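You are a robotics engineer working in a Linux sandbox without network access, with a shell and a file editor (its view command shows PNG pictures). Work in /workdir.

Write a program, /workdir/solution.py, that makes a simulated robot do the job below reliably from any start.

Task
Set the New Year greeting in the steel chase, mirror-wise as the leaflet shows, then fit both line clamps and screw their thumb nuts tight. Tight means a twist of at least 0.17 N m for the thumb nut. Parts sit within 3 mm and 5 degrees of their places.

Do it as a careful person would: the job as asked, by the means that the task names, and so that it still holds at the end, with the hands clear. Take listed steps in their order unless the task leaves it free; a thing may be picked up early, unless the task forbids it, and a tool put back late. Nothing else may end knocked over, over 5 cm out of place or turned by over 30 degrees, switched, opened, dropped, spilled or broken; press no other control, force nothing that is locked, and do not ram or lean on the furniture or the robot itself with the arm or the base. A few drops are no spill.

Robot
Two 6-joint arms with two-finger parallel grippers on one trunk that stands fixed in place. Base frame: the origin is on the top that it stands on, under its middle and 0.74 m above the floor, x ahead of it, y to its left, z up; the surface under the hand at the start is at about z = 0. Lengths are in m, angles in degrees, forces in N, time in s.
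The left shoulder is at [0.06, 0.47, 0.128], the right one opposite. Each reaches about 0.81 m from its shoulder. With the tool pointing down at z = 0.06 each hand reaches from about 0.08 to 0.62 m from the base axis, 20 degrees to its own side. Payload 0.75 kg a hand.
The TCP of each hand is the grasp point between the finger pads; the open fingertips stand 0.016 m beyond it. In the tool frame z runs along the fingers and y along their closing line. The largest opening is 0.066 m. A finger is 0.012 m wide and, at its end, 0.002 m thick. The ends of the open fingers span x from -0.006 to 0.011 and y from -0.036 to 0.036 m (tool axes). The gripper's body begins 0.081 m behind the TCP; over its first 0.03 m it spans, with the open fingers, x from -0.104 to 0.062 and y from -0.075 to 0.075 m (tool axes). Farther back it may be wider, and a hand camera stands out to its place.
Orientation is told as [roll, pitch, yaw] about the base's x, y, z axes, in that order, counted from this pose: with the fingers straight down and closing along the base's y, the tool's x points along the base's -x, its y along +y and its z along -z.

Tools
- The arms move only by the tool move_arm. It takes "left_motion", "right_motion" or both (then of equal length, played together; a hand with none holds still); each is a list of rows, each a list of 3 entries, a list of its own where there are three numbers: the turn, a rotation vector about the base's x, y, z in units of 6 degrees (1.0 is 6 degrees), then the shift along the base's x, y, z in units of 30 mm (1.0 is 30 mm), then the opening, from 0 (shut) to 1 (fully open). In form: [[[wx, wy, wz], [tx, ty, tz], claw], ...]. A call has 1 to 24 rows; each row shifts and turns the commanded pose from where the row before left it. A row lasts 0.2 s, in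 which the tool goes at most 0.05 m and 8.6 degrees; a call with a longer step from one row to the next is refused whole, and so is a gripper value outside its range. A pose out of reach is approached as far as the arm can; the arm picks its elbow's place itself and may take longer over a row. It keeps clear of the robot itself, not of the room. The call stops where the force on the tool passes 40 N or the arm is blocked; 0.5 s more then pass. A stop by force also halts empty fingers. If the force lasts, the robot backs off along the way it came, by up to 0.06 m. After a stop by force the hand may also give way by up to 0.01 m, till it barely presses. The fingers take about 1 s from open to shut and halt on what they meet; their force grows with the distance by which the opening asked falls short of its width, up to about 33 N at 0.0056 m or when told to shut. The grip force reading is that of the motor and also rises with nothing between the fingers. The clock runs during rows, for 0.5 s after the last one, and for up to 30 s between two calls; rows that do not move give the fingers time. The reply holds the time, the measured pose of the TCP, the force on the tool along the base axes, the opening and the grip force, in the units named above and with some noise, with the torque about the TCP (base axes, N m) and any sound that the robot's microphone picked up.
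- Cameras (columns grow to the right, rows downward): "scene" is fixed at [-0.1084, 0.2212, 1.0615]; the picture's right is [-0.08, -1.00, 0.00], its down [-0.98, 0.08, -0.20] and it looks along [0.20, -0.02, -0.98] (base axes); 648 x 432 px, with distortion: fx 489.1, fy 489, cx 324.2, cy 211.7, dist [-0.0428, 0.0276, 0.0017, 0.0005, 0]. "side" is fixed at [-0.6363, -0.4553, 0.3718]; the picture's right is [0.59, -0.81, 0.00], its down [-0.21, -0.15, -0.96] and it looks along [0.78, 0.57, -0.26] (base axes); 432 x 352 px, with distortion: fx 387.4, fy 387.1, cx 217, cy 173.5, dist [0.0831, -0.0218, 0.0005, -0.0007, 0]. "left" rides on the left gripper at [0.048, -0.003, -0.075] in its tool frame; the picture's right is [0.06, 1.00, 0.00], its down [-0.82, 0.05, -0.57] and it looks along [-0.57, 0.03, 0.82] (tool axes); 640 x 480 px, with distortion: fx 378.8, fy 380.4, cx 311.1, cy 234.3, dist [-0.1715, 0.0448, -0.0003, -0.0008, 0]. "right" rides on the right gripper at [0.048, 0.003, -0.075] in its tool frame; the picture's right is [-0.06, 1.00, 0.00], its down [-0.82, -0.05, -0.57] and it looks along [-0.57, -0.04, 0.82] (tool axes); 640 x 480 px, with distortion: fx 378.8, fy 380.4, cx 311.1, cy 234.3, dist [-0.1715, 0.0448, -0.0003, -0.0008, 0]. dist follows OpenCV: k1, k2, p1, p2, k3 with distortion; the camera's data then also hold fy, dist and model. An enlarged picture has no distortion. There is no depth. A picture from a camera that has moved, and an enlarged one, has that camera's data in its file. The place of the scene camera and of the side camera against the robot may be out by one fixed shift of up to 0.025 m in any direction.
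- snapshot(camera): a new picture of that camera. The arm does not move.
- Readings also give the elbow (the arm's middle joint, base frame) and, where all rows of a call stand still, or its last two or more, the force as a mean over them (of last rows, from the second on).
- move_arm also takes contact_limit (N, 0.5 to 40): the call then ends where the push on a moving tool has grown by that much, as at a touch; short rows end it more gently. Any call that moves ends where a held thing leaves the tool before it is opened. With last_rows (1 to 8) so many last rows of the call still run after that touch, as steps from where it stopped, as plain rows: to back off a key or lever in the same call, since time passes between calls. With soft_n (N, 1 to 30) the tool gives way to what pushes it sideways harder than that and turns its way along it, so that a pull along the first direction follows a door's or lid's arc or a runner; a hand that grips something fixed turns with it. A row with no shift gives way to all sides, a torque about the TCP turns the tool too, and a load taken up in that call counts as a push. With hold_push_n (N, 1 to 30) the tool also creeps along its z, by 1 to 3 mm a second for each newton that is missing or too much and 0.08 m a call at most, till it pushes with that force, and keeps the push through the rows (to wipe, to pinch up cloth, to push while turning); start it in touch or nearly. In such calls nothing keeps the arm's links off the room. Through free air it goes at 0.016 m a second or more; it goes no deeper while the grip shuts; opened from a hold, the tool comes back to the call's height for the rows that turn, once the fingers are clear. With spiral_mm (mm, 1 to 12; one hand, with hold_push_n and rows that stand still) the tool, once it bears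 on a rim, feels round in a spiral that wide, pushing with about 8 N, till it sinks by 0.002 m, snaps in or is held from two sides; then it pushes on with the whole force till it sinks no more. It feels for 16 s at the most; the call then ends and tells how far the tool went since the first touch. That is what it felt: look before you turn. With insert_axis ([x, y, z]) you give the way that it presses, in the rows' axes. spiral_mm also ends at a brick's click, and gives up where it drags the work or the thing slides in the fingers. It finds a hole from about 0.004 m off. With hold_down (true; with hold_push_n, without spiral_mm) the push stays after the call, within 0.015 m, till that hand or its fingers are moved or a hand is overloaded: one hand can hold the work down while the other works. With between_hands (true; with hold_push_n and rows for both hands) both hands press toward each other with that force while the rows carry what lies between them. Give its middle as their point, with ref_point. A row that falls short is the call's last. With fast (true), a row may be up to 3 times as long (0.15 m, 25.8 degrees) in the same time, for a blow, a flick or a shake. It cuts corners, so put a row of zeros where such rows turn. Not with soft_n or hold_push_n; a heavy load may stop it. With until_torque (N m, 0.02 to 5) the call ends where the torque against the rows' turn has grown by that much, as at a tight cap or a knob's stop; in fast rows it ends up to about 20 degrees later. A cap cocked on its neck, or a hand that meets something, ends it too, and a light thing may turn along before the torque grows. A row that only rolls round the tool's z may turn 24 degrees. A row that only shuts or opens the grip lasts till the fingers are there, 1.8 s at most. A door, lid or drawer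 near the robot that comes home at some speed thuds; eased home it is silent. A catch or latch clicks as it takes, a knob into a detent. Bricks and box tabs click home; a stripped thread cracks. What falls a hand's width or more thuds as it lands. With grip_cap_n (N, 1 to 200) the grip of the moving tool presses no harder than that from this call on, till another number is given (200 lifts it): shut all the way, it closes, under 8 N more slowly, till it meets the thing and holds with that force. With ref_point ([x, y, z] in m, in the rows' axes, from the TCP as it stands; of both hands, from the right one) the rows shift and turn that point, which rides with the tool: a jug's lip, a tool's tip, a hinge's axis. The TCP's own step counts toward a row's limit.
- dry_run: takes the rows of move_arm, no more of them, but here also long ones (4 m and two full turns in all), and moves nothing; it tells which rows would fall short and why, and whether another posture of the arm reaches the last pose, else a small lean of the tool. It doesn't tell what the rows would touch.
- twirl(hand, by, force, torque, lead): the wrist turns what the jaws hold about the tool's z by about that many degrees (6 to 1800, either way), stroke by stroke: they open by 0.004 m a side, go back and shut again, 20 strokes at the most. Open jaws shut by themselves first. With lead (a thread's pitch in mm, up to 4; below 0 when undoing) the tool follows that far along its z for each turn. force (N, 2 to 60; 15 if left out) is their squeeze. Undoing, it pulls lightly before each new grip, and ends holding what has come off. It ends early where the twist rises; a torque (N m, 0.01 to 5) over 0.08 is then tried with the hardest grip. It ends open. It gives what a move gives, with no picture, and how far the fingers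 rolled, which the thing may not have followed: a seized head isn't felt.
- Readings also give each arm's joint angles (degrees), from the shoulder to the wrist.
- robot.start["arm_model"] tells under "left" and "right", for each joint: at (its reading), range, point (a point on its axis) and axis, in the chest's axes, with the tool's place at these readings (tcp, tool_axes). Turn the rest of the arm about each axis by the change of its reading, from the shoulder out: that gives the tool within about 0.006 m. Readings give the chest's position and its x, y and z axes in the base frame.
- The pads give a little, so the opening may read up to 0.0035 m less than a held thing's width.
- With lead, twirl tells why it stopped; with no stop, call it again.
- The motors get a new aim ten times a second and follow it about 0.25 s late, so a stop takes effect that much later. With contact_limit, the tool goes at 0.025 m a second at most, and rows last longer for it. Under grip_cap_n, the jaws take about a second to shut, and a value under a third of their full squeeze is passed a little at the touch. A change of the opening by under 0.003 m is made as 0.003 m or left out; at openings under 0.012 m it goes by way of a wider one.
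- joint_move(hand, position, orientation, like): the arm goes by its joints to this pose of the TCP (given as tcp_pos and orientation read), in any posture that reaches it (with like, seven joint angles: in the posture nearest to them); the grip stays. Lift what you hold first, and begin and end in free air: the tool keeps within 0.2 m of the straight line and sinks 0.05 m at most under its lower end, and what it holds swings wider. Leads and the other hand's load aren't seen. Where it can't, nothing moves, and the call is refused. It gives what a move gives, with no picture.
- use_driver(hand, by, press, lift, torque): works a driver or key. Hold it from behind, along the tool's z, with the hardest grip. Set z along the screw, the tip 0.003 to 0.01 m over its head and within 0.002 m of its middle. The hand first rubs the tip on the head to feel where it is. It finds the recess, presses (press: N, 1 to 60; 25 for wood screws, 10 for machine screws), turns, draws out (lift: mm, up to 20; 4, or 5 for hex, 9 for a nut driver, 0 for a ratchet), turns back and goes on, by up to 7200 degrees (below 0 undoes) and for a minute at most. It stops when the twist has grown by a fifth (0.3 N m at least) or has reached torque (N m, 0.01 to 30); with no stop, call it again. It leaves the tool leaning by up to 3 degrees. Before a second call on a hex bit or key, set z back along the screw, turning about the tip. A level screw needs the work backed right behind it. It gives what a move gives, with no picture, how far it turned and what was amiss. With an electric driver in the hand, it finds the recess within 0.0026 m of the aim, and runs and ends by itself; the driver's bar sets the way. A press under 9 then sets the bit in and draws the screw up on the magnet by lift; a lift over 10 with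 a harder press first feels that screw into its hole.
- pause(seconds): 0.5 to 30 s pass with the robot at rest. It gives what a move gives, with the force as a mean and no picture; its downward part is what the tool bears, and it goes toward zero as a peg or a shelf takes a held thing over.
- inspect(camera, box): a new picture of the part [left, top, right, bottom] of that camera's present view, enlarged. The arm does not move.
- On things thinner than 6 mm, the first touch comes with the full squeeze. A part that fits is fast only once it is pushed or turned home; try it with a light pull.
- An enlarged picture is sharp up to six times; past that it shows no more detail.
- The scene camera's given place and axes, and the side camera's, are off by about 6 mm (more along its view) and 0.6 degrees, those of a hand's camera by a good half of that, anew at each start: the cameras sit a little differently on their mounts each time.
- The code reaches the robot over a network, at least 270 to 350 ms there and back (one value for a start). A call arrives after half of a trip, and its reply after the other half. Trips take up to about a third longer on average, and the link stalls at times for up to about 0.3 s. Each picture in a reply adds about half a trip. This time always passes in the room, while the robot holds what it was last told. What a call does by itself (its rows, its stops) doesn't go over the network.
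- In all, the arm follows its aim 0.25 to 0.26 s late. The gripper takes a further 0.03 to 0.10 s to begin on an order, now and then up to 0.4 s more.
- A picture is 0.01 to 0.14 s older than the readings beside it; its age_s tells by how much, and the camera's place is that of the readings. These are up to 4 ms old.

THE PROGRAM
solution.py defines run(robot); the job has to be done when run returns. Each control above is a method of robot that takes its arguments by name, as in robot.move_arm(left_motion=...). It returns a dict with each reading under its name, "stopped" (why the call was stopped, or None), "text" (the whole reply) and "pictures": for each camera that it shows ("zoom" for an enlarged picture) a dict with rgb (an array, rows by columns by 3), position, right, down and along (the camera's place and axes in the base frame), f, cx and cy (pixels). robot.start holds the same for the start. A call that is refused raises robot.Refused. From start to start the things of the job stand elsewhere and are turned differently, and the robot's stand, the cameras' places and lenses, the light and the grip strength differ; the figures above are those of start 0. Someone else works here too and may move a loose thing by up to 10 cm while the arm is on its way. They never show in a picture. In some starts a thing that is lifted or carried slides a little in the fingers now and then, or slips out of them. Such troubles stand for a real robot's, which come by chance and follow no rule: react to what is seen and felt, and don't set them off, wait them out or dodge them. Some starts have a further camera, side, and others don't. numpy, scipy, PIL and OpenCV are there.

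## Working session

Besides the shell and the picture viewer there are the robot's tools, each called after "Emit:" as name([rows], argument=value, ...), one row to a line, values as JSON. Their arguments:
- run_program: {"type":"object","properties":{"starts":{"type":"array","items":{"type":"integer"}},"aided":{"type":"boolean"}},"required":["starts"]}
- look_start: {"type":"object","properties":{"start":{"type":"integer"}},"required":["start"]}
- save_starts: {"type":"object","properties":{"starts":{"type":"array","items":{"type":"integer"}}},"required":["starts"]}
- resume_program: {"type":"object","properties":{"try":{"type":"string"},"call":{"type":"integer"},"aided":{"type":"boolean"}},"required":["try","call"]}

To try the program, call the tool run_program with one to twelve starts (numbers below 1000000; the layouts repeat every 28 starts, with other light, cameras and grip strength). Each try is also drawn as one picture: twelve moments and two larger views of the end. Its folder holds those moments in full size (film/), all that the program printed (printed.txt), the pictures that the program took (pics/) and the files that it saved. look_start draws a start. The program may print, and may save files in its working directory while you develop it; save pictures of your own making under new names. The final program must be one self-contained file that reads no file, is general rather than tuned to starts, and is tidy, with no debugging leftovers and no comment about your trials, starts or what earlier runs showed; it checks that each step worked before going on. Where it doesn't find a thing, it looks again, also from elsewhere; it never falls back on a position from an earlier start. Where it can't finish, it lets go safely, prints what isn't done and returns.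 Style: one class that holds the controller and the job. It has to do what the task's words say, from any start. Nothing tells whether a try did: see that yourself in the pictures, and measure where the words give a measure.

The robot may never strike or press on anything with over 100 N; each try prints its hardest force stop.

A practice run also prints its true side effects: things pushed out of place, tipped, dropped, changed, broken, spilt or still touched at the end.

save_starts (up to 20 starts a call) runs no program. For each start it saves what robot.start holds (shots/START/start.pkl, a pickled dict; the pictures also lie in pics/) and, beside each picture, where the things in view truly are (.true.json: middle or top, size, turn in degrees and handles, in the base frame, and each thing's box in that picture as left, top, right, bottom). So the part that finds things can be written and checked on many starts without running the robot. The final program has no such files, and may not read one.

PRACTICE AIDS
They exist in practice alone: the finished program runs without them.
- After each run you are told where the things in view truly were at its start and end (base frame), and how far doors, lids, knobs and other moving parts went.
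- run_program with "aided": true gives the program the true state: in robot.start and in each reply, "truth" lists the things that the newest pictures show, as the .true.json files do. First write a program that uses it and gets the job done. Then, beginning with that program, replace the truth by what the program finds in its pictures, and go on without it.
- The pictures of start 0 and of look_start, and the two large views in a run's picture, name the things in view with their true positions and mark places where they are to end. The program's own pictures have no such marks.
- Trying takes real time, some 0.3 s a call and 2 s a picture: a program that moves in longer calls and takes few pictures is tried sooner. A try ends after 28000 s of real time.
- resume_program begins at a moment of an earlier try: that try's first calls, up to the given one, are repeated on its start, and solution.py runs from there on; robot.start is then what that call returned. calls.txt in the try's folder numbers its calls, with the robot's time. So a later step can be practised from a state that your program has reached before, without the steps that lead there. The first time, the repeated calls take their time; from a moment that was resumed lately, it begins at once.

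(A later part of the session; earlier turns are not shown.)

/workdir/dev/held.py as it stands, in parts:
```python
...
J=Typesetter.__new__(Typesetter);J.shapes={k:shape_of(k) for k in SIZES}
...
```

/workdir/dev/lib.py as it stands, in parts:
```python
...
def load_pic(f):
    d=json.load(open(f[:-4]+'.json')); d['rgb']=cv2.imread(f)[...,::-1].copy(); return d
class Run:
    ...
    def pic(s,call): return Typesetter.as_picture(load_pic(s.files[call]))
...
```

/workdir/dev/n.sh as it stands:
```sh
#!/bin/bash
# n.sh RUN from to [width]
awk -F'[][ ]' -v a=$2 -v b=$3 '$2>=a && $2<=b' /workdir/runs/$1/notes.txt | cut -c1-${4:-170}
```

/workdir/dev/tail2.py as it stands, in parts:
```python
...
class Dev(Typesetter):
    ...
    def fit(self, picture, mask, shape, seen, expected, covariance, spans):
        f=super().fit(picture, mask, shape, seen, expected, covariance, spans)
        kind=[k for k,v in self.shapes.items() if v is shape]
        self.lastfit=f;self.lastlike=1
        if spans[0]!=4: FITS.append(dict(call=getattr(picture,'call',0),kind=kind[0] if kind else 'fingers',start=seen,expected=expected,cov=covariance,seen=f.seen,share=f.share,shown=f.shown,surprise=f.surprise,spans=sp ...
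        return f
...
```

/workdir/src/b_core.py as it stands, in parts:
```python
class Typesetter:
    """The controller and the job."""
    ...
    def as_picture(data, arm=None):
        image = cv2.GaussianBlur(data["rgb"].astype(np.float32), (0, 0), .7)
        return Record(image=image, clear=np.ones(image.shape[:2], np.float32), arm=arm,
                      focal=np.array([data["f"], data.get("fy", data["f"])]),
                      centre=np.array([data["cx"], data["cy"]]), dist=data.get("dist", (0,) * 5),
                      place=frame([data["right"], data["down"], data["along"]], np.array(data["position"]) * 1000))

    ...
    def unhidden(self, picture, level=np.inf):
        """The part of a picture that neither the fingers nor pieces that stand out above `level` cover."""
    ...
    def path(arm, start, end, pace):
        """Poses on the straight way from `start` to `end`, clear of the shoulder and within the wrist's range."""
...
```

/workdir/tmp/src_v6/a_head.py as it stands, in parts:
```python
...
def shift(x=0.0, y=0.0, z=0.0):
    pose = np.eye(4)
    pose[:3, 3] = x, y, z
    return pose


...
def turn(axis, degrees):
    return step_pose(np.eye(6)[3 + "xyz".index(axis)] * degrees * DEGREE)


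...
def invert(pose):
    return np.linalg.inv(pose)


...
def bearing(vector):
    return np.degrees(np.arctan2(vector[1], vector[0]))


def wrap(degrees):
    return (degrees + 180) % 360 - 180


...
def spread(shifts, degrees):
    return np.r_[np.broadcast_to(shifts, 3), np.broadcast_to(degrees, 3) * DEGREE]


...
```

View /workdir/tmp/m.png

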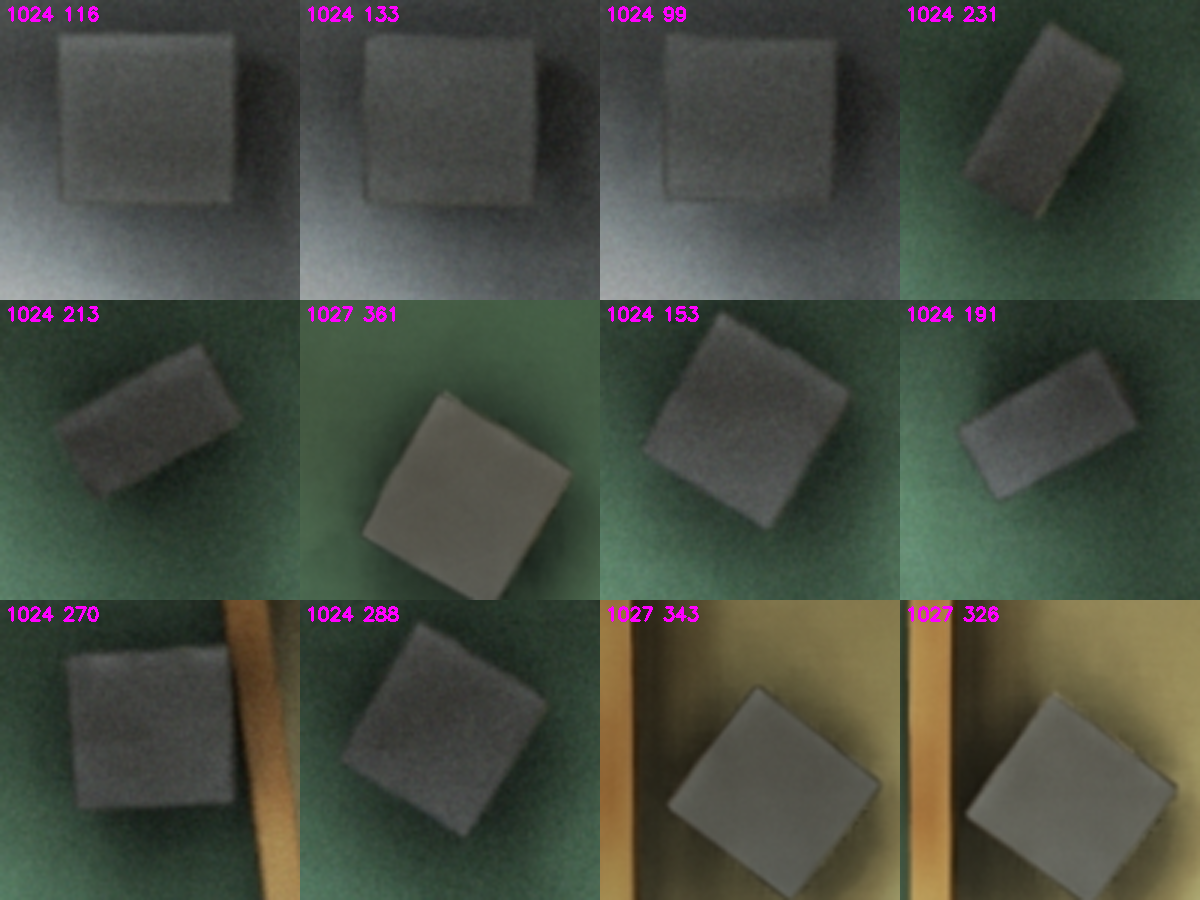

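```bash
cd /workdir; cat > dev/hflip.py <<'E'
import sys;sys.path.insert(0,'/workdir/dev')
from held import *
out={}
for run in sorted(os.path.basename(r) for n in('034','037','039') for r in glob.glob(f'runs/{n}_*')):
    R=Run(run);cams={f['call']:f for f in R.fits if f['kind']=='camera'}
    for k,name in(('H','letter h'),('0','nought')):
      row=[]
      for f in R.fits:
        if f['kind']!=k or f['share']<.6 or f['shown']<.97: continue
        c=f['call'];cam=cams[c]['tool']@cams[c]['seat'];t=[t for t in R.L['truths'][c] if name in t['name']]
        if not t or (cam@f['seen'])[2,3]>12: continue
        right=abs(wrap(bearing((cam@f['seen'])[:3,0])-t[0]['yaw']))<90
        p=R.pic(c);mask=np.float32(cv2.imdecode(f['mask'],0))/255;P=np.diag(spread((1,1,2),(.5,.5,2))**2)
        s=[J.fit(p,mask,J.shapes[k],*[f['seen']@turn('z',a)]*2,P,(3,2,2)).share for a in(0,180)]
        row.append((s[0]-s[1])*(1 if right else -1))
      out.setdefault(k,[]).append(row)
      if k=='H': print(run,np.array(row[:8]))
for k,v in out.items():
    a=np.concatenate(v);print(k,len(a),np.percentile(a,[0,5,25,50,75,100]),(a<=0).mean())
E
python dev/hflip.py | tail -40
```

```text
034_start1001 [0.13 0.2  0.21 0.1 ]
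034_start1002 [0.2  0.21 0.21 0.08]
034_start1003 [0.11 0.21 0.19 0.08]
034_start1004 [0.2  0.22 0.22 0.09]
034_start1005 [0.18 0.21 0.18 0.14]
034_start1006 [0.19 0.21 0.21 0.21]
034_start1007 [0.21 0.2  0.21 0.1 ]
034_start1008 [0.15 0.21 0.21 0.13]
034_start1009 [0.11 0.17 0.21 0.2 ]
034_start1010 [0.21 0.21 0.22 0.19]
034_start1011 [0.13 0.17 0.21 0.1 ]
034_start18 [0.14 0.19 0.21 0.19]
037_start1012 [0.18 0.21 0.22 0.13]
037_start1013 [0.21 0.21 0.21 0.18]
037_start1014 [0.12 0.2  0.21 0.1 ]
037_start1015 [0.13 0.21 0.21 0.09]
037_start1016 [0.21 0.21 0.21 0.19]
037_start1017 [0.14 0.21 0.21 0.11]
037_start1018 [0.11 0.19 0.21 0.12]
037_start1019 [0.19 0.19 0.21 0.16]
037_start1020 [0.19 0.2  0.21 0.05]
037_start1021 [0.2  0.21 0.21 0.16]
037_start1022 [0.2  0.21 0.2  0.18]
037_start1023 [0.11 0.18 0.21 0.02]
039_start1024 [0.21 0.21 0.19 0.22 0.21 0.2  0.19 0.21]
039_start1025 [0.17 0.21 0.19 0.18 0.14 0.2  0.08]
039_start1026 [0.19 0.19 0.21 0.1 ]
039_start1027 [0.1  0.17 0.21 0.14 0.2  0.2  0.1 ]
039_start1028 [0.15 0.2  0.21 0.2  0.21 0.2  0.11]
039_start1029 [0.21 0.2  0.21 0.17 0.21 0.18 0.1 ]
039_start1030 [0.19 0.2  0.21 0.19 0.21 0.21 0.16]
039_start1031 [0.19 0.19 0.2  0.17]
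039_start1032 [0.18 0.21 0.21 0.16 0.2  0.19 0.06]
039_start1033 [0.18 0.21 0.21 0.17 0.23 0.21 0.14]
039_start1034 [0.17 0.21 0.21 0.21 0.21 0.22 0.18]
039_start1035 [0.1  0.11 0.19 0.12]
H 178 [0.02 0.1  0.17 0.2  0.21 0.24] 0.0
0 156 [-0.03 -0.01 -0.01 -0.    0.    0.03] 0.7115384615384616
```

```bash
cd /workdir; cat > dev/hflip2.py <<'E'
import sys;sys.path.insert(0,'/workdir/dev')
from held import *
J.things=[];J.chase=None;out=[]
for run in sorted(os.path.basename(r) for n in('034','037','039') for r in glob.glob(f'runs/{n}_*')):
    R=Run(run);N=open(R.d+'/notes.txt').read();cams={f['call']:f for f in R.fits if f['kind']=='camera'}
    for m in re.finditer(r'\[(\d+) \d+s\]\s+spot \[.*?\] (\d+) .*?H:[\d.]+@(-?\d+),(-?\d+),7/(-?\d+)',N):
        c=int(m[1]);f=cams[c];t=[t for t in R.L['truths'][c] if 'letter h' in t['name']]
        if not t or t[0].get('tilt',0)>5: continue
        p=Typesetter.as_picture(load_pic(R.files[c]),Record(opening=f['op'],seat=Record(value=f['seat'])));mask=J.unhidden(p)
        E=invert(f['tool']@f['seat'])@shift(int(m[3]),int(m[4]),7)@turn('z',int(m[5]))
        if abs(wrap(int(m[5])-t[0]['yaw']))>90: E=E@turn('z',180)
        P=np.diag(spread((2,2,3),(1,1,6))**2)
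        s=[J.fit(p,mask,J.shapes['H'],*[E@turn('z',a)]*2,P,(4,3,2,2)).share for a in(0,180)]
        out.append((s[0]-s[1],s[0],np.linalg.norm(E[:3,3]),int(m[2])))
a=np.array(out);print(len(a),np.percentile(a[:,0],[0,5,25,50,75,100]));print(a[a[:,0]<.04])
E
python dev/hflip2.py | tail -40
```

```text
 [  0.01   0.99 207.63  90.  ]
 [  0.03   1.   193.23  90.  ]
 [  0.     0.96 194.87  90.  ]
 [  0.     0.93 196.03  90.  ]
 [ -0.03   0.93 189.8   90.  ]
 [  0.01   0.95 202.72  90.  ]
 [  0.01   0.94 198.31  90.  ]
 [  0.03   0.92 188.34  90.  ]
 [  0.02   0.98 190.06  90.  ]
 [ -0.02   0.92 203.46  90.  ]
 [  0.     1.   209.69  90.  ]
 [ -0.01   0.93 201.11  90.  ]
 [ -0.     0.97 201.39  90.  ]
 [ -0.01   0.94 211.42  90.  ]
 [  0.01   0.93 228.71  90.  ]
 [  0.01   1.   206.37  90.  ]
 [  0.01   0.97 198.76  90.  ]
 [ -0.     1.   179.93  90.  ]
 [ -0.     0.98 207.34  90.  ]
 [  0.04   1.   187.52  90.  ]
 [  0.01   0.94 212.89  90.  ]
 [  0.01   0.99 205.46  90.  ]
 [  0.01   0.97 210.16  90.  ]
 [ -0.01   0.99 220.41  90.  ]
 [  0.01   1.   187.6   90.  ]
 [ -0.     0.93 208.18  90.  ]
 [  0.02   0.99 203.6   90.  ]
 [  0.03   0.99 216.38  90.  ]
 [  0.02   0.93 225.25  90.  ]
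 [  0.01   0.91 200.21  90.  ]
 [  0.     0.94 221.86  90.  ]
 [  0.01   0.94 195.81  90.  ]
 [ -0.     0.82 247.14  90.  ]
 [  0.02   1.   198.72  90.  ]
 [ -0.     0.98 194.95  90.  ]
 [  0.     0.99 200.71  90.  ]
 [  0.01   0.91 184.85  90.  ]
 [ -0.01   0.97 186.56  90.  ]
 [ -0.01   0.92 189.07  90.  ]
 [  0.01   0.92 215.34  90.  ]]
```

```bash
cd /workdir; dev/n.sh 039_start1024 392 475 150 | grep -v "track chase  OK" | head -32; echo; dev/n.sh 039_start1034 612 690 150 | head -44
```

```text
[392 607s]   release [-338.8   99.1   16.5  104.4  -18.   126.8] err [-0.3 -0.2 -0.6] F [2.3 1.7 4.7] op 16.9
[398 614s]    spot [367.8 344.7] 30 H:0.80@364,335,7/68
[398 614s]  LUMP H [367.8 344.7] none true H [369. 335.  19.] tilt 0
[399 614s]  plan left H cost 1.0 head -0 tilt -8 [363.2 333.7]
[403 620s]    spot [363.7 334.9] 16 H:0.74@364,335,7/68
[403 620s]    track H  OK sh 0.86 vis 1.00 like 0.94 surp 0.4 [-0.4 -0.1  0.8 -0.  -0.  -0.2]
[405 623s]    track H  FAIL sh 0.55 vis 1.00 like 1.00 surp 0.9 [-0.8  0.   1.1 -0.  -0.1  0. ]
[405 623s] SETBACK the H has been moved
[406 625s] STEP 1 H
[407 625s]  plan left H cost 2.0 head -0 tilt -8 [363.3 333.4]
[410 627s]    spot [363.8 334.6] 16 H:0.69@364,335,7/68
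[410 627s]    track H  OK sh 0.69 vis 1.00 like 0.93 surp 0.5 [-0.4 -0.1  0.9 -0.  -0.   0. ]
[412 630s]    track H  FAIL sh 0.56 vis 1.00 like 1.00 surp 0.7 [-0.3  0.1  0.6 -0.  -0.   0. ]
[412 630s] SETBACK the H has been moved
[413 631s] STEP 1 H
[414 631s]  plan left H cost 3.0 head -0 tilt -8 [363.4 333.7]
[417 634s]    spot [363.9 334.9] 16 H:0.72@364,335,7/68
[417 634s]    track H  OK sh 0.73 vis 1.00 like 0.93 surp 0.5 [-0.5 -0.1  0.9 -0.  -0.  -0. ]
[419 637s]    track H  FAIL sh 0.57 vis 1.00 like 1.00 surp 0.5 [-0.3 -0.1  0.6 -0.  -0.   0. ]
[419 637s] SETBACK the H has been moved
[420 638s] STEP 1 H
[421 638s]  plan left H cost 4.0 head -0 tilt -8 [363.4 333.6]
[424 641s]    spot [363.9 334.9] 16 H:0.70@364,335,7/68
[424 641s]    track H  OK sh 0.68 vis 1.00 like 0.94 surp 0.5 [-0.4 -0.1  0.8  0.  -0.   0. ]
[426 644s]    track H  FAIL sh 0.56 vis 1.00 like 1.00 surp 0.7 [-0.5  0.1  0.7 -0.  -0.1  0. ]
[426 644s] SETBACK the H has been moved
[427 645s] STEP 1 H
[428 645s]  plan left H cost 5.0 head -0 tilt -8 [363.4 333.6]
[431 648s]    spot [363.9 334.9] 16 H:0.73@364,335,7/68
[431 648s]    track H  OK sh 0.74 vis 1.00 like 0.93 surp 0.2 [-0.2 -0.   0.4  0.  -0.  -0. ]
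[433 650s]    track H  FAIL sh 0.55 vis 1.00 like 1.00 surp 1.1 [ 0.   0.2  0.4 -0.   0.   0. ]
[433 650s] SETBACK the H has been moved

[616 877s]    track chase  OK sh 0.91 vis 0.25 like 1.00 surp 0.2 [ 3.1  1.8 -0.  -0.   0.  -1.2]
[620 881s]    track chase  FAIL sh 0.70 vis 0.36 like 1.00 surp 10.1 [-8.7  1.5  3.4  0.2 -0.4  0.1]
[628 895s]    track chase  FAIL sh 0.36 vis 0.32 like 1.00 surp 1.4 [ 1.6 34.6 -0.   0.  -0.  -0.7]
[639 920s]    track chase  OK sh 0.92 vis 0.29 like 1.00 surp 0.2 [ 0.2 -0.3  0.1 -0.   0.  -0.9]
[643 924s]    track chase  OK sh 0.98 vis 0.35 like 1.00 surp 1.2 [-0.1  0.7  0.4  0.  -0.   0.1]
[647 929s]    track chase  OK sh 1.00 vis 0.16 like 1.00 surp 0.6 [ 0.1 -0.3 -0.  -0.   0.   0.1]
[647 929s] SETBACK the chase was lost from sight
[648 931s] STEP 15 nut
[651 934s]    track nut held OK sh 0.98 vis 0.85 like 1.00 surp 0.8 [-0.   0.  -0.3 -0.1 -0.2  0. ]
[651 934s]    track chase  OK sh 0.70 vis 0.23 like 1.00 surp 4.1 [-3.9  0.5 -0.1  0.1 -0.  -0. ]
[653 936s]    track nut held OK sh 0.97 vis 0.85 like 1.00 surp 0.3 [ 0.1  0.  -0.2 -0.  -0.   0. ]
[653 936s]    track chase  OK sh 0.69 vis 0.21 like 1.00 surp 1.5 [-1.2 -0.4  0.3 -0.  -0.1 -0.1]
[654 937s]   above [-86.   20.1  32.6   0.   -0.  -36.9] err [-0.  -0.9 -0.4] F [ 6.6 -4.8  2.4] op 23.2
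[656 949s] STOP stopped in row 2 (right hand): it sank and bears again, or is held from two sides; the com
[656 949s] TEXT ['the right tool went since the first touch: [-0.0007, 0.0048, -0.0052]']
[656 949s]   sunk/2 [-80.9  20.4  23.7  -0.6  -0.6 -37.1] err [0. 0. 0.] F [-5.5  3.5  2.2] op 23.2
[657 949s]    track nut held OK sh 1.00 vis 0.85 like 1.00 surp 1.0 [-0.3 -0.   3.   0.2  0.7  0. ]
[657 949s]    track chase  FAIL sh 0.26 vis 0.14 like 1.00 surp 0.6 [-0.2  0.5  0.1 -0.  -0.   0. ]
[657 949s]    track chase  FAIL sh 0.29 vis 0.14 like 1.00 surp 0.2 [-1.4  0.5  0.1 -0.  -0.   0. ]
[662 954s]    track chase  OK sh 0.89 vis 0.26 like 1.00 surp 0.2 [ 2.8  2.1  0.  -0.   0.  -1.2]
[666 959s]    track chase  OK sh 0.99 vis 0.35 like 1.00 surp 1.2 [-0.1  0.6  0.4  0.1  0.   0.2]
[670 964s]    track chase  OK sh 0.66 vis 0.19 like 1.00 surp 4.3 [-0.1  3.2 -0.3  0.1  0.   0. ]
[670 964s] SETBACK the chase was lost from sight
[671 966s] STEP 15 nut
[674 969s]    track nut held OK sh 1.00 vis 0.85 like 1.00 surp 1.0 [ 0.   0.  -0.5 -0.2  0.1  0. ]
[674 969s]    track chase  OK sh 0.67 vis 0.22 like 1.00 surp 2.5 [-1.6 -1.5  0.  -0.  -0.1 -0.1]
[676 971s]    track nut held OK sh 0.99 vis 0.85 like 1.00 surp 0.5 [ 0.1  0.  -0.3 -0.1  0.   0. ]
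[676 971s]    track chase  OK sh 0.70 vis 0.22 like 1.00 surp 2.7 [-2.8 -0.3  0.2  0.  -0.   0. ]
[677 973s]   above [-85.9  21.5  31.3  -0.1   0.1 -35.5] err [ 0.1  0.5 -1.7] F [ 9.3 -6.1  0.3] op 23.2
[679 988s] STOP stopped in row 2 (right hand): it sank and bears again, or is held from two sides; the com
[679 988s] TEXT ['the right tool went since the first touch: [-0.0015, 0.0025, -0.0049]']
[679 988s]   sunk/2 [-81.9  20.9  25.3  -0.3  -1.1 -35.7] err [0. 0. 0.] F [-3.8  2.8  2.2] op 23.2
[680 988s]    track nut held OK sh 1.00 vis 0.84 like 1.00 surp 0.7 [ 0.2 -0.   1.7 -0.   1.3  0. ]
[680 988s]    track chase  OK sh 0.74 vis 0.11 like 1.00 surp 4.7 [ 4.1  0.2 -0.2 -0.  -0.1 -0.2]
```

```bash
cd /workdir; ls; wc src/*.py; cat dev/build.sh; cat src/a_head.py
```

```text
__pycache__
dev
pics
runs
shots
solution.py
src
start0
tmp
  310  1928 13856 src/a_head.py
  614  3911 35210 src/b_core.py
  767  4660 41523 src/c_job.py
    2     3    44 src/d_run.py
 1693 10502 90633 total
#!/bin/bash
# build.sh [RUN CALL] : dev build (EXP=file appends an experiment);  build.sh final : clean build
cd /workdir
if [ "$1" = final ]; then cat src/a_head.py src/b_core.py src/c_job.py src/d_run.py > solution.py
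else cat src/a_head.py src/b_core.py src/c_job.py dev/tail2.py $EXP > solution.py
  [ -n "$1" ] && sed -i "s/^RESUME=None/RESUME=('$1',$2)/" solution.py; fi
python -m py_compile solution.py
"""Set "HAPPY 2027" mirror-wise in the chase, fit both line clamps and tighten their nuts.

Lengths are in millimetres and poses are 4x4 matrices. A thing's frame lies in the middle of its
foot, x along the line of type and y toward the head of the letter.

One Kalman filter holds the joint offsets of both arms, the seats of the hand cameras and the poses
of all things. It is fed by fitting known outlines to the edges in the hand cameras' pictures.
"""
import re
from contextlib import suppress
from itertools import product
from types import SimpleNamespace as Record

import cv2
import numpy as np
from scipy.linalg import block_diag
from scipy.spatial.transform import Rotation

# The two lines, each from the closed end of its slot; `way` is the side of that end along x.
LINES = (Record(name="HAPPY", y=21.0, way=1, kinds=("space", "H", "A", "P", "P", "Y", "space")),
         Record(name="2027", y=-21.0, way=-1, kinds=("star", "7", "2", "0", "2", "star")))
NUT_TORQUE = 0.17

CHASE_TOP, SLOT_FLOOR, SLOT_HALF, SLOT_END, SLOT_BACK = 16.0, 8.0, 9.5, 51.0, 97.0
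STUD_X, STUD_TOP, PITCH = 86.0, 29.0, 1.0
NUT_START, NUT_SEAT = 26.5, 20.0
FELT, DEPTH, RELIEF, CLAMP_HOLE = 7.0, 17.7, 2.2, 12.3
SIZES = {"chase": (210.0, 92.0, CHASE_TOP), "space": (9.8, DEPTH, 19.0),
         "clamp": (45.5, DEPTH, 12.0), "nut": (24.6, 24.6, 8.0)}
WIDTHS = {"H": 17.0, "A": 17.5, "P": 14.3, "Y": 16.2, "star": 22.8, "2": 13.6, "0": 13.9,
          "7": 12.9, "6": 14.7, "R": 15.2, "V": 18.0}
SIZES.update({kind: (width, DEPTH, 23.0) for kind, width in WIDTHS.items()})
PIECES = [kind for kind in SIZES if kind != "chase"]
SIZES["slab"] = SIZES["space"][::-1]  # a space that lies flat
REPEATS = {"H": 180, "0": 180, "space": 180, "slab": 180, "nut": 10}  # degrees after which it looks the same
GRIP_DEPTHS = {"space": 9.0, "clamp": 6.0, "nut": 6.0, **dict.fromkeys(WIDTHS, 11.0)}

# Outlines of the raised, mirrored faces; the face lies to the left, and "/" begins a counter.
GLYPHS = {
    "H": "-7.1,7.2 -7.1,-7.2 -3.5,-7.2 -3.5,-1 3.5,-1 3.5,-7.2 7.1,-7.2 7.1,7.2 3.5,7.2 3.5,1.5 "
         "-3.5,1.5 -3.5,7.2",
    "A": "-1.9,7.2 -7.35,-7.2 -4.25,-7.2 -2.8,-3.5 2.8,-3.5 4.25,-7.2 7.35,-7.2 1.9,7.2 / "
         "0,4.9 2.1,-1.2 -2.1,-1.2",
    "P": "-4.3,6.2 -5.3,5.1 -5.8,3.4 -5.7,1.4 -4.9,-.4 -3.6,-1.5 -2,-2.1 2.75,-2.1 2.75,-7.2 "
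         "5.75,-7.2 5.75,7.2 -1.5,7.2 -3.1,6.9 / "
         "2.75,4.8 2.75,.2 -1,.2 -2.2,.8 -2.8,2.1 -2.7,3.6 -2,4.4 -.8,4.8",
    "Y": "-6.75,7.2 -1.55,-1.3 -1.55,-7.2 1.55,-7.2 1.55,-1.3 6.75,7.2 3.55,7.2 0,1.2 -3.55,7.2",
    "star": "-7.55,1.8 -3.15,-1.8 -4.7,-7.15 0,-4.05 4.7,-7.15 3.15,-1.8 7.55,1.8 1.95,2 0,7.2 "
            "-1.95,2",
    "2": "-3.4,6.5 -4.5,5.5 -5.1,4.2 -5,1.8 -3.7,-.1 .4,-3.2 1.7,-4.8 -5.35,-4.8 -5.35,-7.2 "
         "5.35,-7.2 5.35,-5.2 4.5,-3.7 2.4,-1.6 -1.2,1.4 -2.1,3 -1.7,4.2 -.4,4.9 1.3,4.6 2.2,3 "
         "5.25,3.1 4.7,5.1 3.2,6.6 1.3,7.2 -1.6,7.1",
    "0": "0,7.25 -2.6,6.75 -4.25,5.5 -5.2,3.5 -5.6,0 -5.2,-3.5 -4.15,-5.5 -2.5,-6.75 0,-7.25 "
         "2.5,-6.75 4.15,-5.5 5.2,-3.5 5.6,0 5.2,3.5 4.25,5.5 2.6,6.75 / "
         "0,5.1 1.3,4.7 2.05,3.4 2.35,0 2.05,-3.4 1.3,-4.6 0,-5 -1.3,-4.6 -2.05,-3.4 -2.35,0 "
         "-2.05,3.4 -1.3,4.7",
    "7": "-5.05,7.2 -5.05,4.9 -2.7,1.2 -1.3,-1.6 -.45,-4.2 -.15,-7.2 2.85,-7.2 2.6,-4.4 1.75,-1.7 "
         ".55,.6 -2.25,4.85 5.05,4.85 5.05,7.2",
    "6": "-2.2,7 -4.4,6 -5.4,4 -2.4,3.6 -1.2,4.9 .9,4.8 2.3,3.2 2.6,.7 -.2,2 -3.8,1.4 -5.7,-.8 "
         "-5.8,-3.8 -3.8,-6.4 -.6,-7.2 3.2,-6.4 5.5,-3.4 5.9,1.4 4.4,5.2 1.6,7 / "
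         "-.8,-.1 1.5,-.4 2.4,-2.2 1.8,-4.2 0,-5 -2,-4.2 -2.5,-2",
    "R": "-3.9,6.4 -5.2,4.7 -5.5,2.1 -4.6,.2 -2.6,-1.2 -6.1,-7.2 -3.1,-7.2 .1,-1.7 3.25,-1.7 "
         "3.25,-7.2 6.1,-7.2 6.1,7.2 -1.3,7.2 / -2.5,3.8 -1.1,4.8 3.25,4.8 3.25,.6 -1.3,.6 -2.7,2.1",
    "V": "-7.6,7.2 -1.75,-7.2 1.75,-7.2 7.6,7.2 4.1,7.2 0,-4.6 -4.1,7.2",
}

# What grows toward the inside of an outline, as a mix of red, green and blue; "any" has no sign.
COLOURS = {"light": (.58, .58, .58), "dark": (-.58, -.58, -.58), "red": (1, -.5, -.5),
           "steel": (-.5, -.5, 1), "blue": (-1, 0, 1), "green": (-1, 1, 0), "any": (0, 0, 0)}

# The gripper, in the tool frame. Finger edges: outer, tip, tip and back, for a shut +y finger.
FULL_OPENING, WRIST = 66.0, 200.0
TIP = np.array([3.5, 0.0, 15.3])
FINGER_EDGES = (((14.2, 15.7, -14), (8.7, 1.6, 15.5)), ((9.5, 0, 15.37), (-1, -.11, 15.2)),
                ((-1, -.11, 15.2), (-11.9, 2.96, -14)))
FINGER_COVER = ((11, -1, 17), (-2, -1, 17), (-26, 4, -40), (-15, 60, -45), (14, 75, -30),
                (17, 22, -22), (11, 3, 17))
FINGER_HULL = ((-3, 15.3, 4), (4, 15.3, 4), (11, 15.3, 4), (-7, 0, 6), (12, 0, 8), (-13, -15, 10), (15, -15, 16),
               (-22, -30, 16), (22, -30, 22), (-30, -45, 25), (30, -45, 25))  # x, z and thickness
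BODY = np.array([(x, y, -81) for x in (-104, 62, -90, 48) for y in range(-75, 76, 10)]
                + [(65, y, -63) for y in range(-20, 21, 10)], float)
DOWN = np.diag([-1.0, 1.0, -1.0, 1.0])
JOINTS = [0, 1, 3, 4, 5, 6]
DEGREE = np.pi / 180
CARRY, HIGH = 75.0, 130.0

# Degrees by which each joint's command has to lead it against gravity and against friction, with the
# wrist 400 mm from the shoulder, and what is added to that for each 150 mm more.
SAG = np.array([(0, 0), (-1.2, -.6), (-.2, .1), (0, 0), (-.05, -.1), (0, 0)])
FRICTION = np.array([(.13, 0), (1, .24), (.4, 0), (.02, 0), (.22, 0), (.1, 0)])

# The points of the table that a survey may have to look at.
GRID = np.mgrid[-140:660:20, -560:580:20]
TABLE = GRID.reshape(2, -1).T.astype(float)


def shift(x=0.0, y=0.0, z=0.0):
    pose = np.eye(4)
    pose[:3, 3] = x, y, z
    return pose


def step_pose(step):
    """The pose that a shift and a rotation vector stand for."""
    pose = shift(*step[:3])
    pose[:3, :3] = cv2.Rodrigues(np.array(step[3:], float))[0]
    return pose


def pose_step(pose):
    return np.r_[pose[:3, 3], Rotation.from_matrix(pose[:3, :3]).as_rotvec()]


def turn(axis, degrees):
    return step_pose(np.eye(6)[3 + "xyz".index(axis)] * degrees * DEGREE)


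def frame(axes, position):
    """A pose from three roughly square axes and a position."""
    left, _, right = np.linalg.svd(np.array(axes, float).T)
    pose = shift(*position)
    pose[:3, :3] = left @ right
    return pose


def invert(pose):
    return np.linalg.inv(pose)


def apply(pose, points):
    return np.asarray(points, float) @ pose[:3, :3].T + pose[:3, 3]


def adjoint(pose):
    axes = pose[:3, :3]
    return np.block([[axes, np.cross(pose[:3, 3], axes.T).T], [np.zeros((3, 3)), axes]])


def difference(pose, other):
    """The shift and the turn about base axes that lead from `other` to `pose`."""
    return np.r_[pose[:3, 3] - other[:3, 3], pose_step(pose @ invert(other))[3:]]


def displaced(pose, step):
    moved = step_pose(np.r_[0, 0, 0, step[3:]]) @ pose
    moved[:3, 3] = pose[:3, 3] + step[:3]
    return moved


def bearing(vector):
    return np.degrees(np.arctan2(vector[1], vector[0]))


def wrap(degrees):
    return (degrees + 180) % 360 - 180


def distances(points, others):
    """How far each of `points` lies from the nearest of `others`, seen from above."""
    others = np.reshape(others, (-1, 2))
    return np.linalg.norm(np.asarray(points)[..., None, :2] - others, axis=-1).min(-1, initial=1000)


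def hand_pose(heading, tilt, tip=TIP):
    """The tool's pose with its tip at the origin; a tilt leans it back, toward its camera."""
    return turn("z", heading) @ turn("y", -tilt) @ DOWN @ shift(*np.negative(tip))


def spread(shifts, degrees):
    return np.r_[np.broadcast_to(shifts, 3), np.broadcast_to(degrees, 3) * DEGREE]


def rectangle(x0, x1, y0, y1):
    return np.array([(x0, y0), (x1, y0), (x1, y1), (x0, y1)], float)


def circle(x, radius):
    angles = np.arange(24) * np.pi / 12
    return np.c_[x + radius * np.cos(angles), radius * np.sin(angles)]


def box_corners(size):
    foot = rectangle(-size[0] / 2, size[0] / 2, -size[1] / 2, size[1] / 2)
    return np.r_[np.c_[foot, np.zeros(4)], np.c_[foot, np.full(4, size[2])]]


def outline(polygon, z, colour, spacing, weight=1.0, near=1.0):
    """Edge samples round a polygon: point, tangent, colour, weight, and weight on the near side."""
    samples = []
    for start, end in zip(polygon, np.roll(polygon, -1, 0)):
        length = np.linalg.norm(end - start)
        count = max(1, round(length / spacing))
        for part in (np.arange(count) + .5) / count:
            samples.append([*(start + part * (end - start)), z, *((end - start) / length), 0,
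                            *COLOURS[colour], weight, weight * near])
    return samples


def make_shape(samples, size):
    samples = np.array(samples)
    return Record(points=samples[:, :3], tangents=samples[:, 3:6], colours=samples[:, 6:9],
                  weights=samples[:, 9], near=samples[:, 10], size=np.array(size))


def glyph_loops(kind):
    return [np.array([corner.split(",") for corner in loop.split()], float) for loop in GLYPHS[kind].split("/")]


def glyph_picture(kind, offset, half, cell):
    fine = np.zeros((4 * (2 * half + 1),) * 2, np.float32)
    loops = [((loop + offset) / cell + half) * 4 + 1.5 for loop in glyph_loops(kind)]
    cv2.fillPoly(fine, [np.round(loop).astype(np.int32) for loop in loops], 1)
    return cv2.GaussianBlur(cv2.resize(fine, None, fx=.25, fy=.25, interpolation=cv2.INTER_AREA), (0, 0), 1)


def shape_of(kind):
    """The edges by which a thing is known, all in the plane of its top."""
    width, depth, top = SIZES[kind]
    rim = rectangle(-width / 2, width / 2, -depth / 2, depth / 2)
    if kind == "chase":
        samples = outline(rim, top, "steel", 3)
        samples += outline(rectangle(-90, 90, -42.55, -36.5), top, "red", 3)
        for line in LINES:
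            ends = sorted((line.way * SLOT_END, -line.way * SLOT_BACK))
            slot = rectangle(*ends, line.y - SLOT_HALF, line.y + SLOT_HALF)
            samples += outline(slot, top, "any", 3, .2)
    elif kind == "clamp":
        samples = outline(rim, top, "blue", 1.5, near=0) + outline(rim, top, "any", 3, .3)
        samples += outline(circle(CLAMP_HOLE, 3.7)[::-1], top, "light", 1, near=.4)
    elif kind == "nut":
        samples = outline(circle(0, width / 2 - .3), top, "any", 1.5, .5)
        samples += outline(circle(0, 3.3), top, "any", 1, 1.5)
    elif kind in ("space", "slab"):
        samples = outline(rim - .15 * np.sign(rim), top, "any", 1)
    else:
        samples = []
        for polygon in glyph_loops(kind):
            samples += outline(polygon, top, "light", 1.2, near=.15)
        samples += outline(rim, top - RELIEF, "any", 2, .3, near=.3)
    return make_shape(samples, SIZES[kind])


def finger_shape(opening):
    """The edges of both fingertips as the hand's camera sees them against the table."""
    samples = []
    for side in (-1, 1):
        for edge in FINGER_EDGES:
            start, end = (np.array(edge) + (0, opening / 2, 0)) * (1, side, 1)
            tangent = side * (end - start) / np.linalg.norm(end - start)
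            samples += [[*(start + part * (end - start)), *tangent, *COLOURS["dark"], 1, 1]
                        for part in np.linspace(.12, .88, 10)]
    return make_shape(samples, (0, 0, 0))


def project(picture, points):
    """Pixels of points that are given in the camera's frame."""
    depth = np.maximum(points[..., 2], 1.0)
    x, y = points[..., 0] / depth, points[..., 1] / depth
    k1, k2, p1, p2, k3 = picture.dist
    r2 = np.minimum(x * x + y * y, 2.0)
    gain = 1 + r2 * (k1 + r2 * (k2 + r2 * k3))
    return np.stack([x * gain + 2 * p1 * x * y + p2 * (r2 + 2 * x * x),
                     y * gain + p1 * (r2 + 2 * y * y) + 2 * p2 * x * y], -1) * picture.focal + picture.centre


def sample(image, pixels, outside=None):
    grid = pixels.reshape(len(pixels), -1, 2).astype(np.float32)
    border = cv2.BORDER_REPLICATE if outside is None else cv2.BORDER_CONSTANT
    values = cv2.remap(image, grid, None, cv2.INTER_LINEAR, borderMode=border, borderValue=outside or 0)
    return values.reshape(pixels.shape[:-1] + image.shape[2:])


def cover(mask, pixels):
    cv2.fillPoly(mask, [np.round(np.clip(pixels, -3000, 3000)).astype(np.int32)], 0)


def is_felt(colours):
    red, green, blue = np.moveaxis(colours, -1, 0)
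    return (green > 1.15 * red + 1) & (green > 1.02 * blue)


def has_colour(kind, colours):
    """Which colours are those of a kind of piece: blue, brass, or a grey that is cooler than the table."""
    red, green, blue = np.moveaxis(colours + 12, -1, 0)
    if kind == "clamp":
        return (blue > 1.5 * red) & (blue > 1.18 * green)
    if kind in GLYPHS:
        return (blue < .62 * green) & (red > .95 * green)
    table = (red > .95 * green) & (blue < .9 * red) & (blue > .65 * red)
    warmth = np.median((blue / red)[table]) if table.mean() > .1 else .8
    return (blue > 1.1 * warmth * red) & (blue < 1.5 * red) & ~is_felt(colours) & (green > 45)


def job_steps():
    """All types, then the clamps, then the nuts, each with its place in the chase."""
    types, clamps, nuts = [], [], []
    for line in LINES:
        edge, before = SLOT_END, None
        for kind in line.kinds:
            edge -= SIZES[kind][0] + .2
            place = shift(line.way * (edge + SIZES[kind][0] / 2), line.y, SLOT_FLOOR)
            types.append(Record(kind=kind, line=line, place=place, before=before, thing=None, done=False))
            before = types[-1]
        stud = shift(-line.way * STUD_X, line.y) @ turn("z", 90 + 90 * line.way)
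        for steps, kind, place in ((clamps, "clamp", stud @ shift(-CLAMP_HOLE, 0, SLOT_FLOOR)),
                                   (nuts, "nut", stud @ shift(z=NUT_START))):
            steps.append(Record(kind=kind, line=line, place=place, before=before, thing=None, done=False))
    return types + clamps + nuts
```

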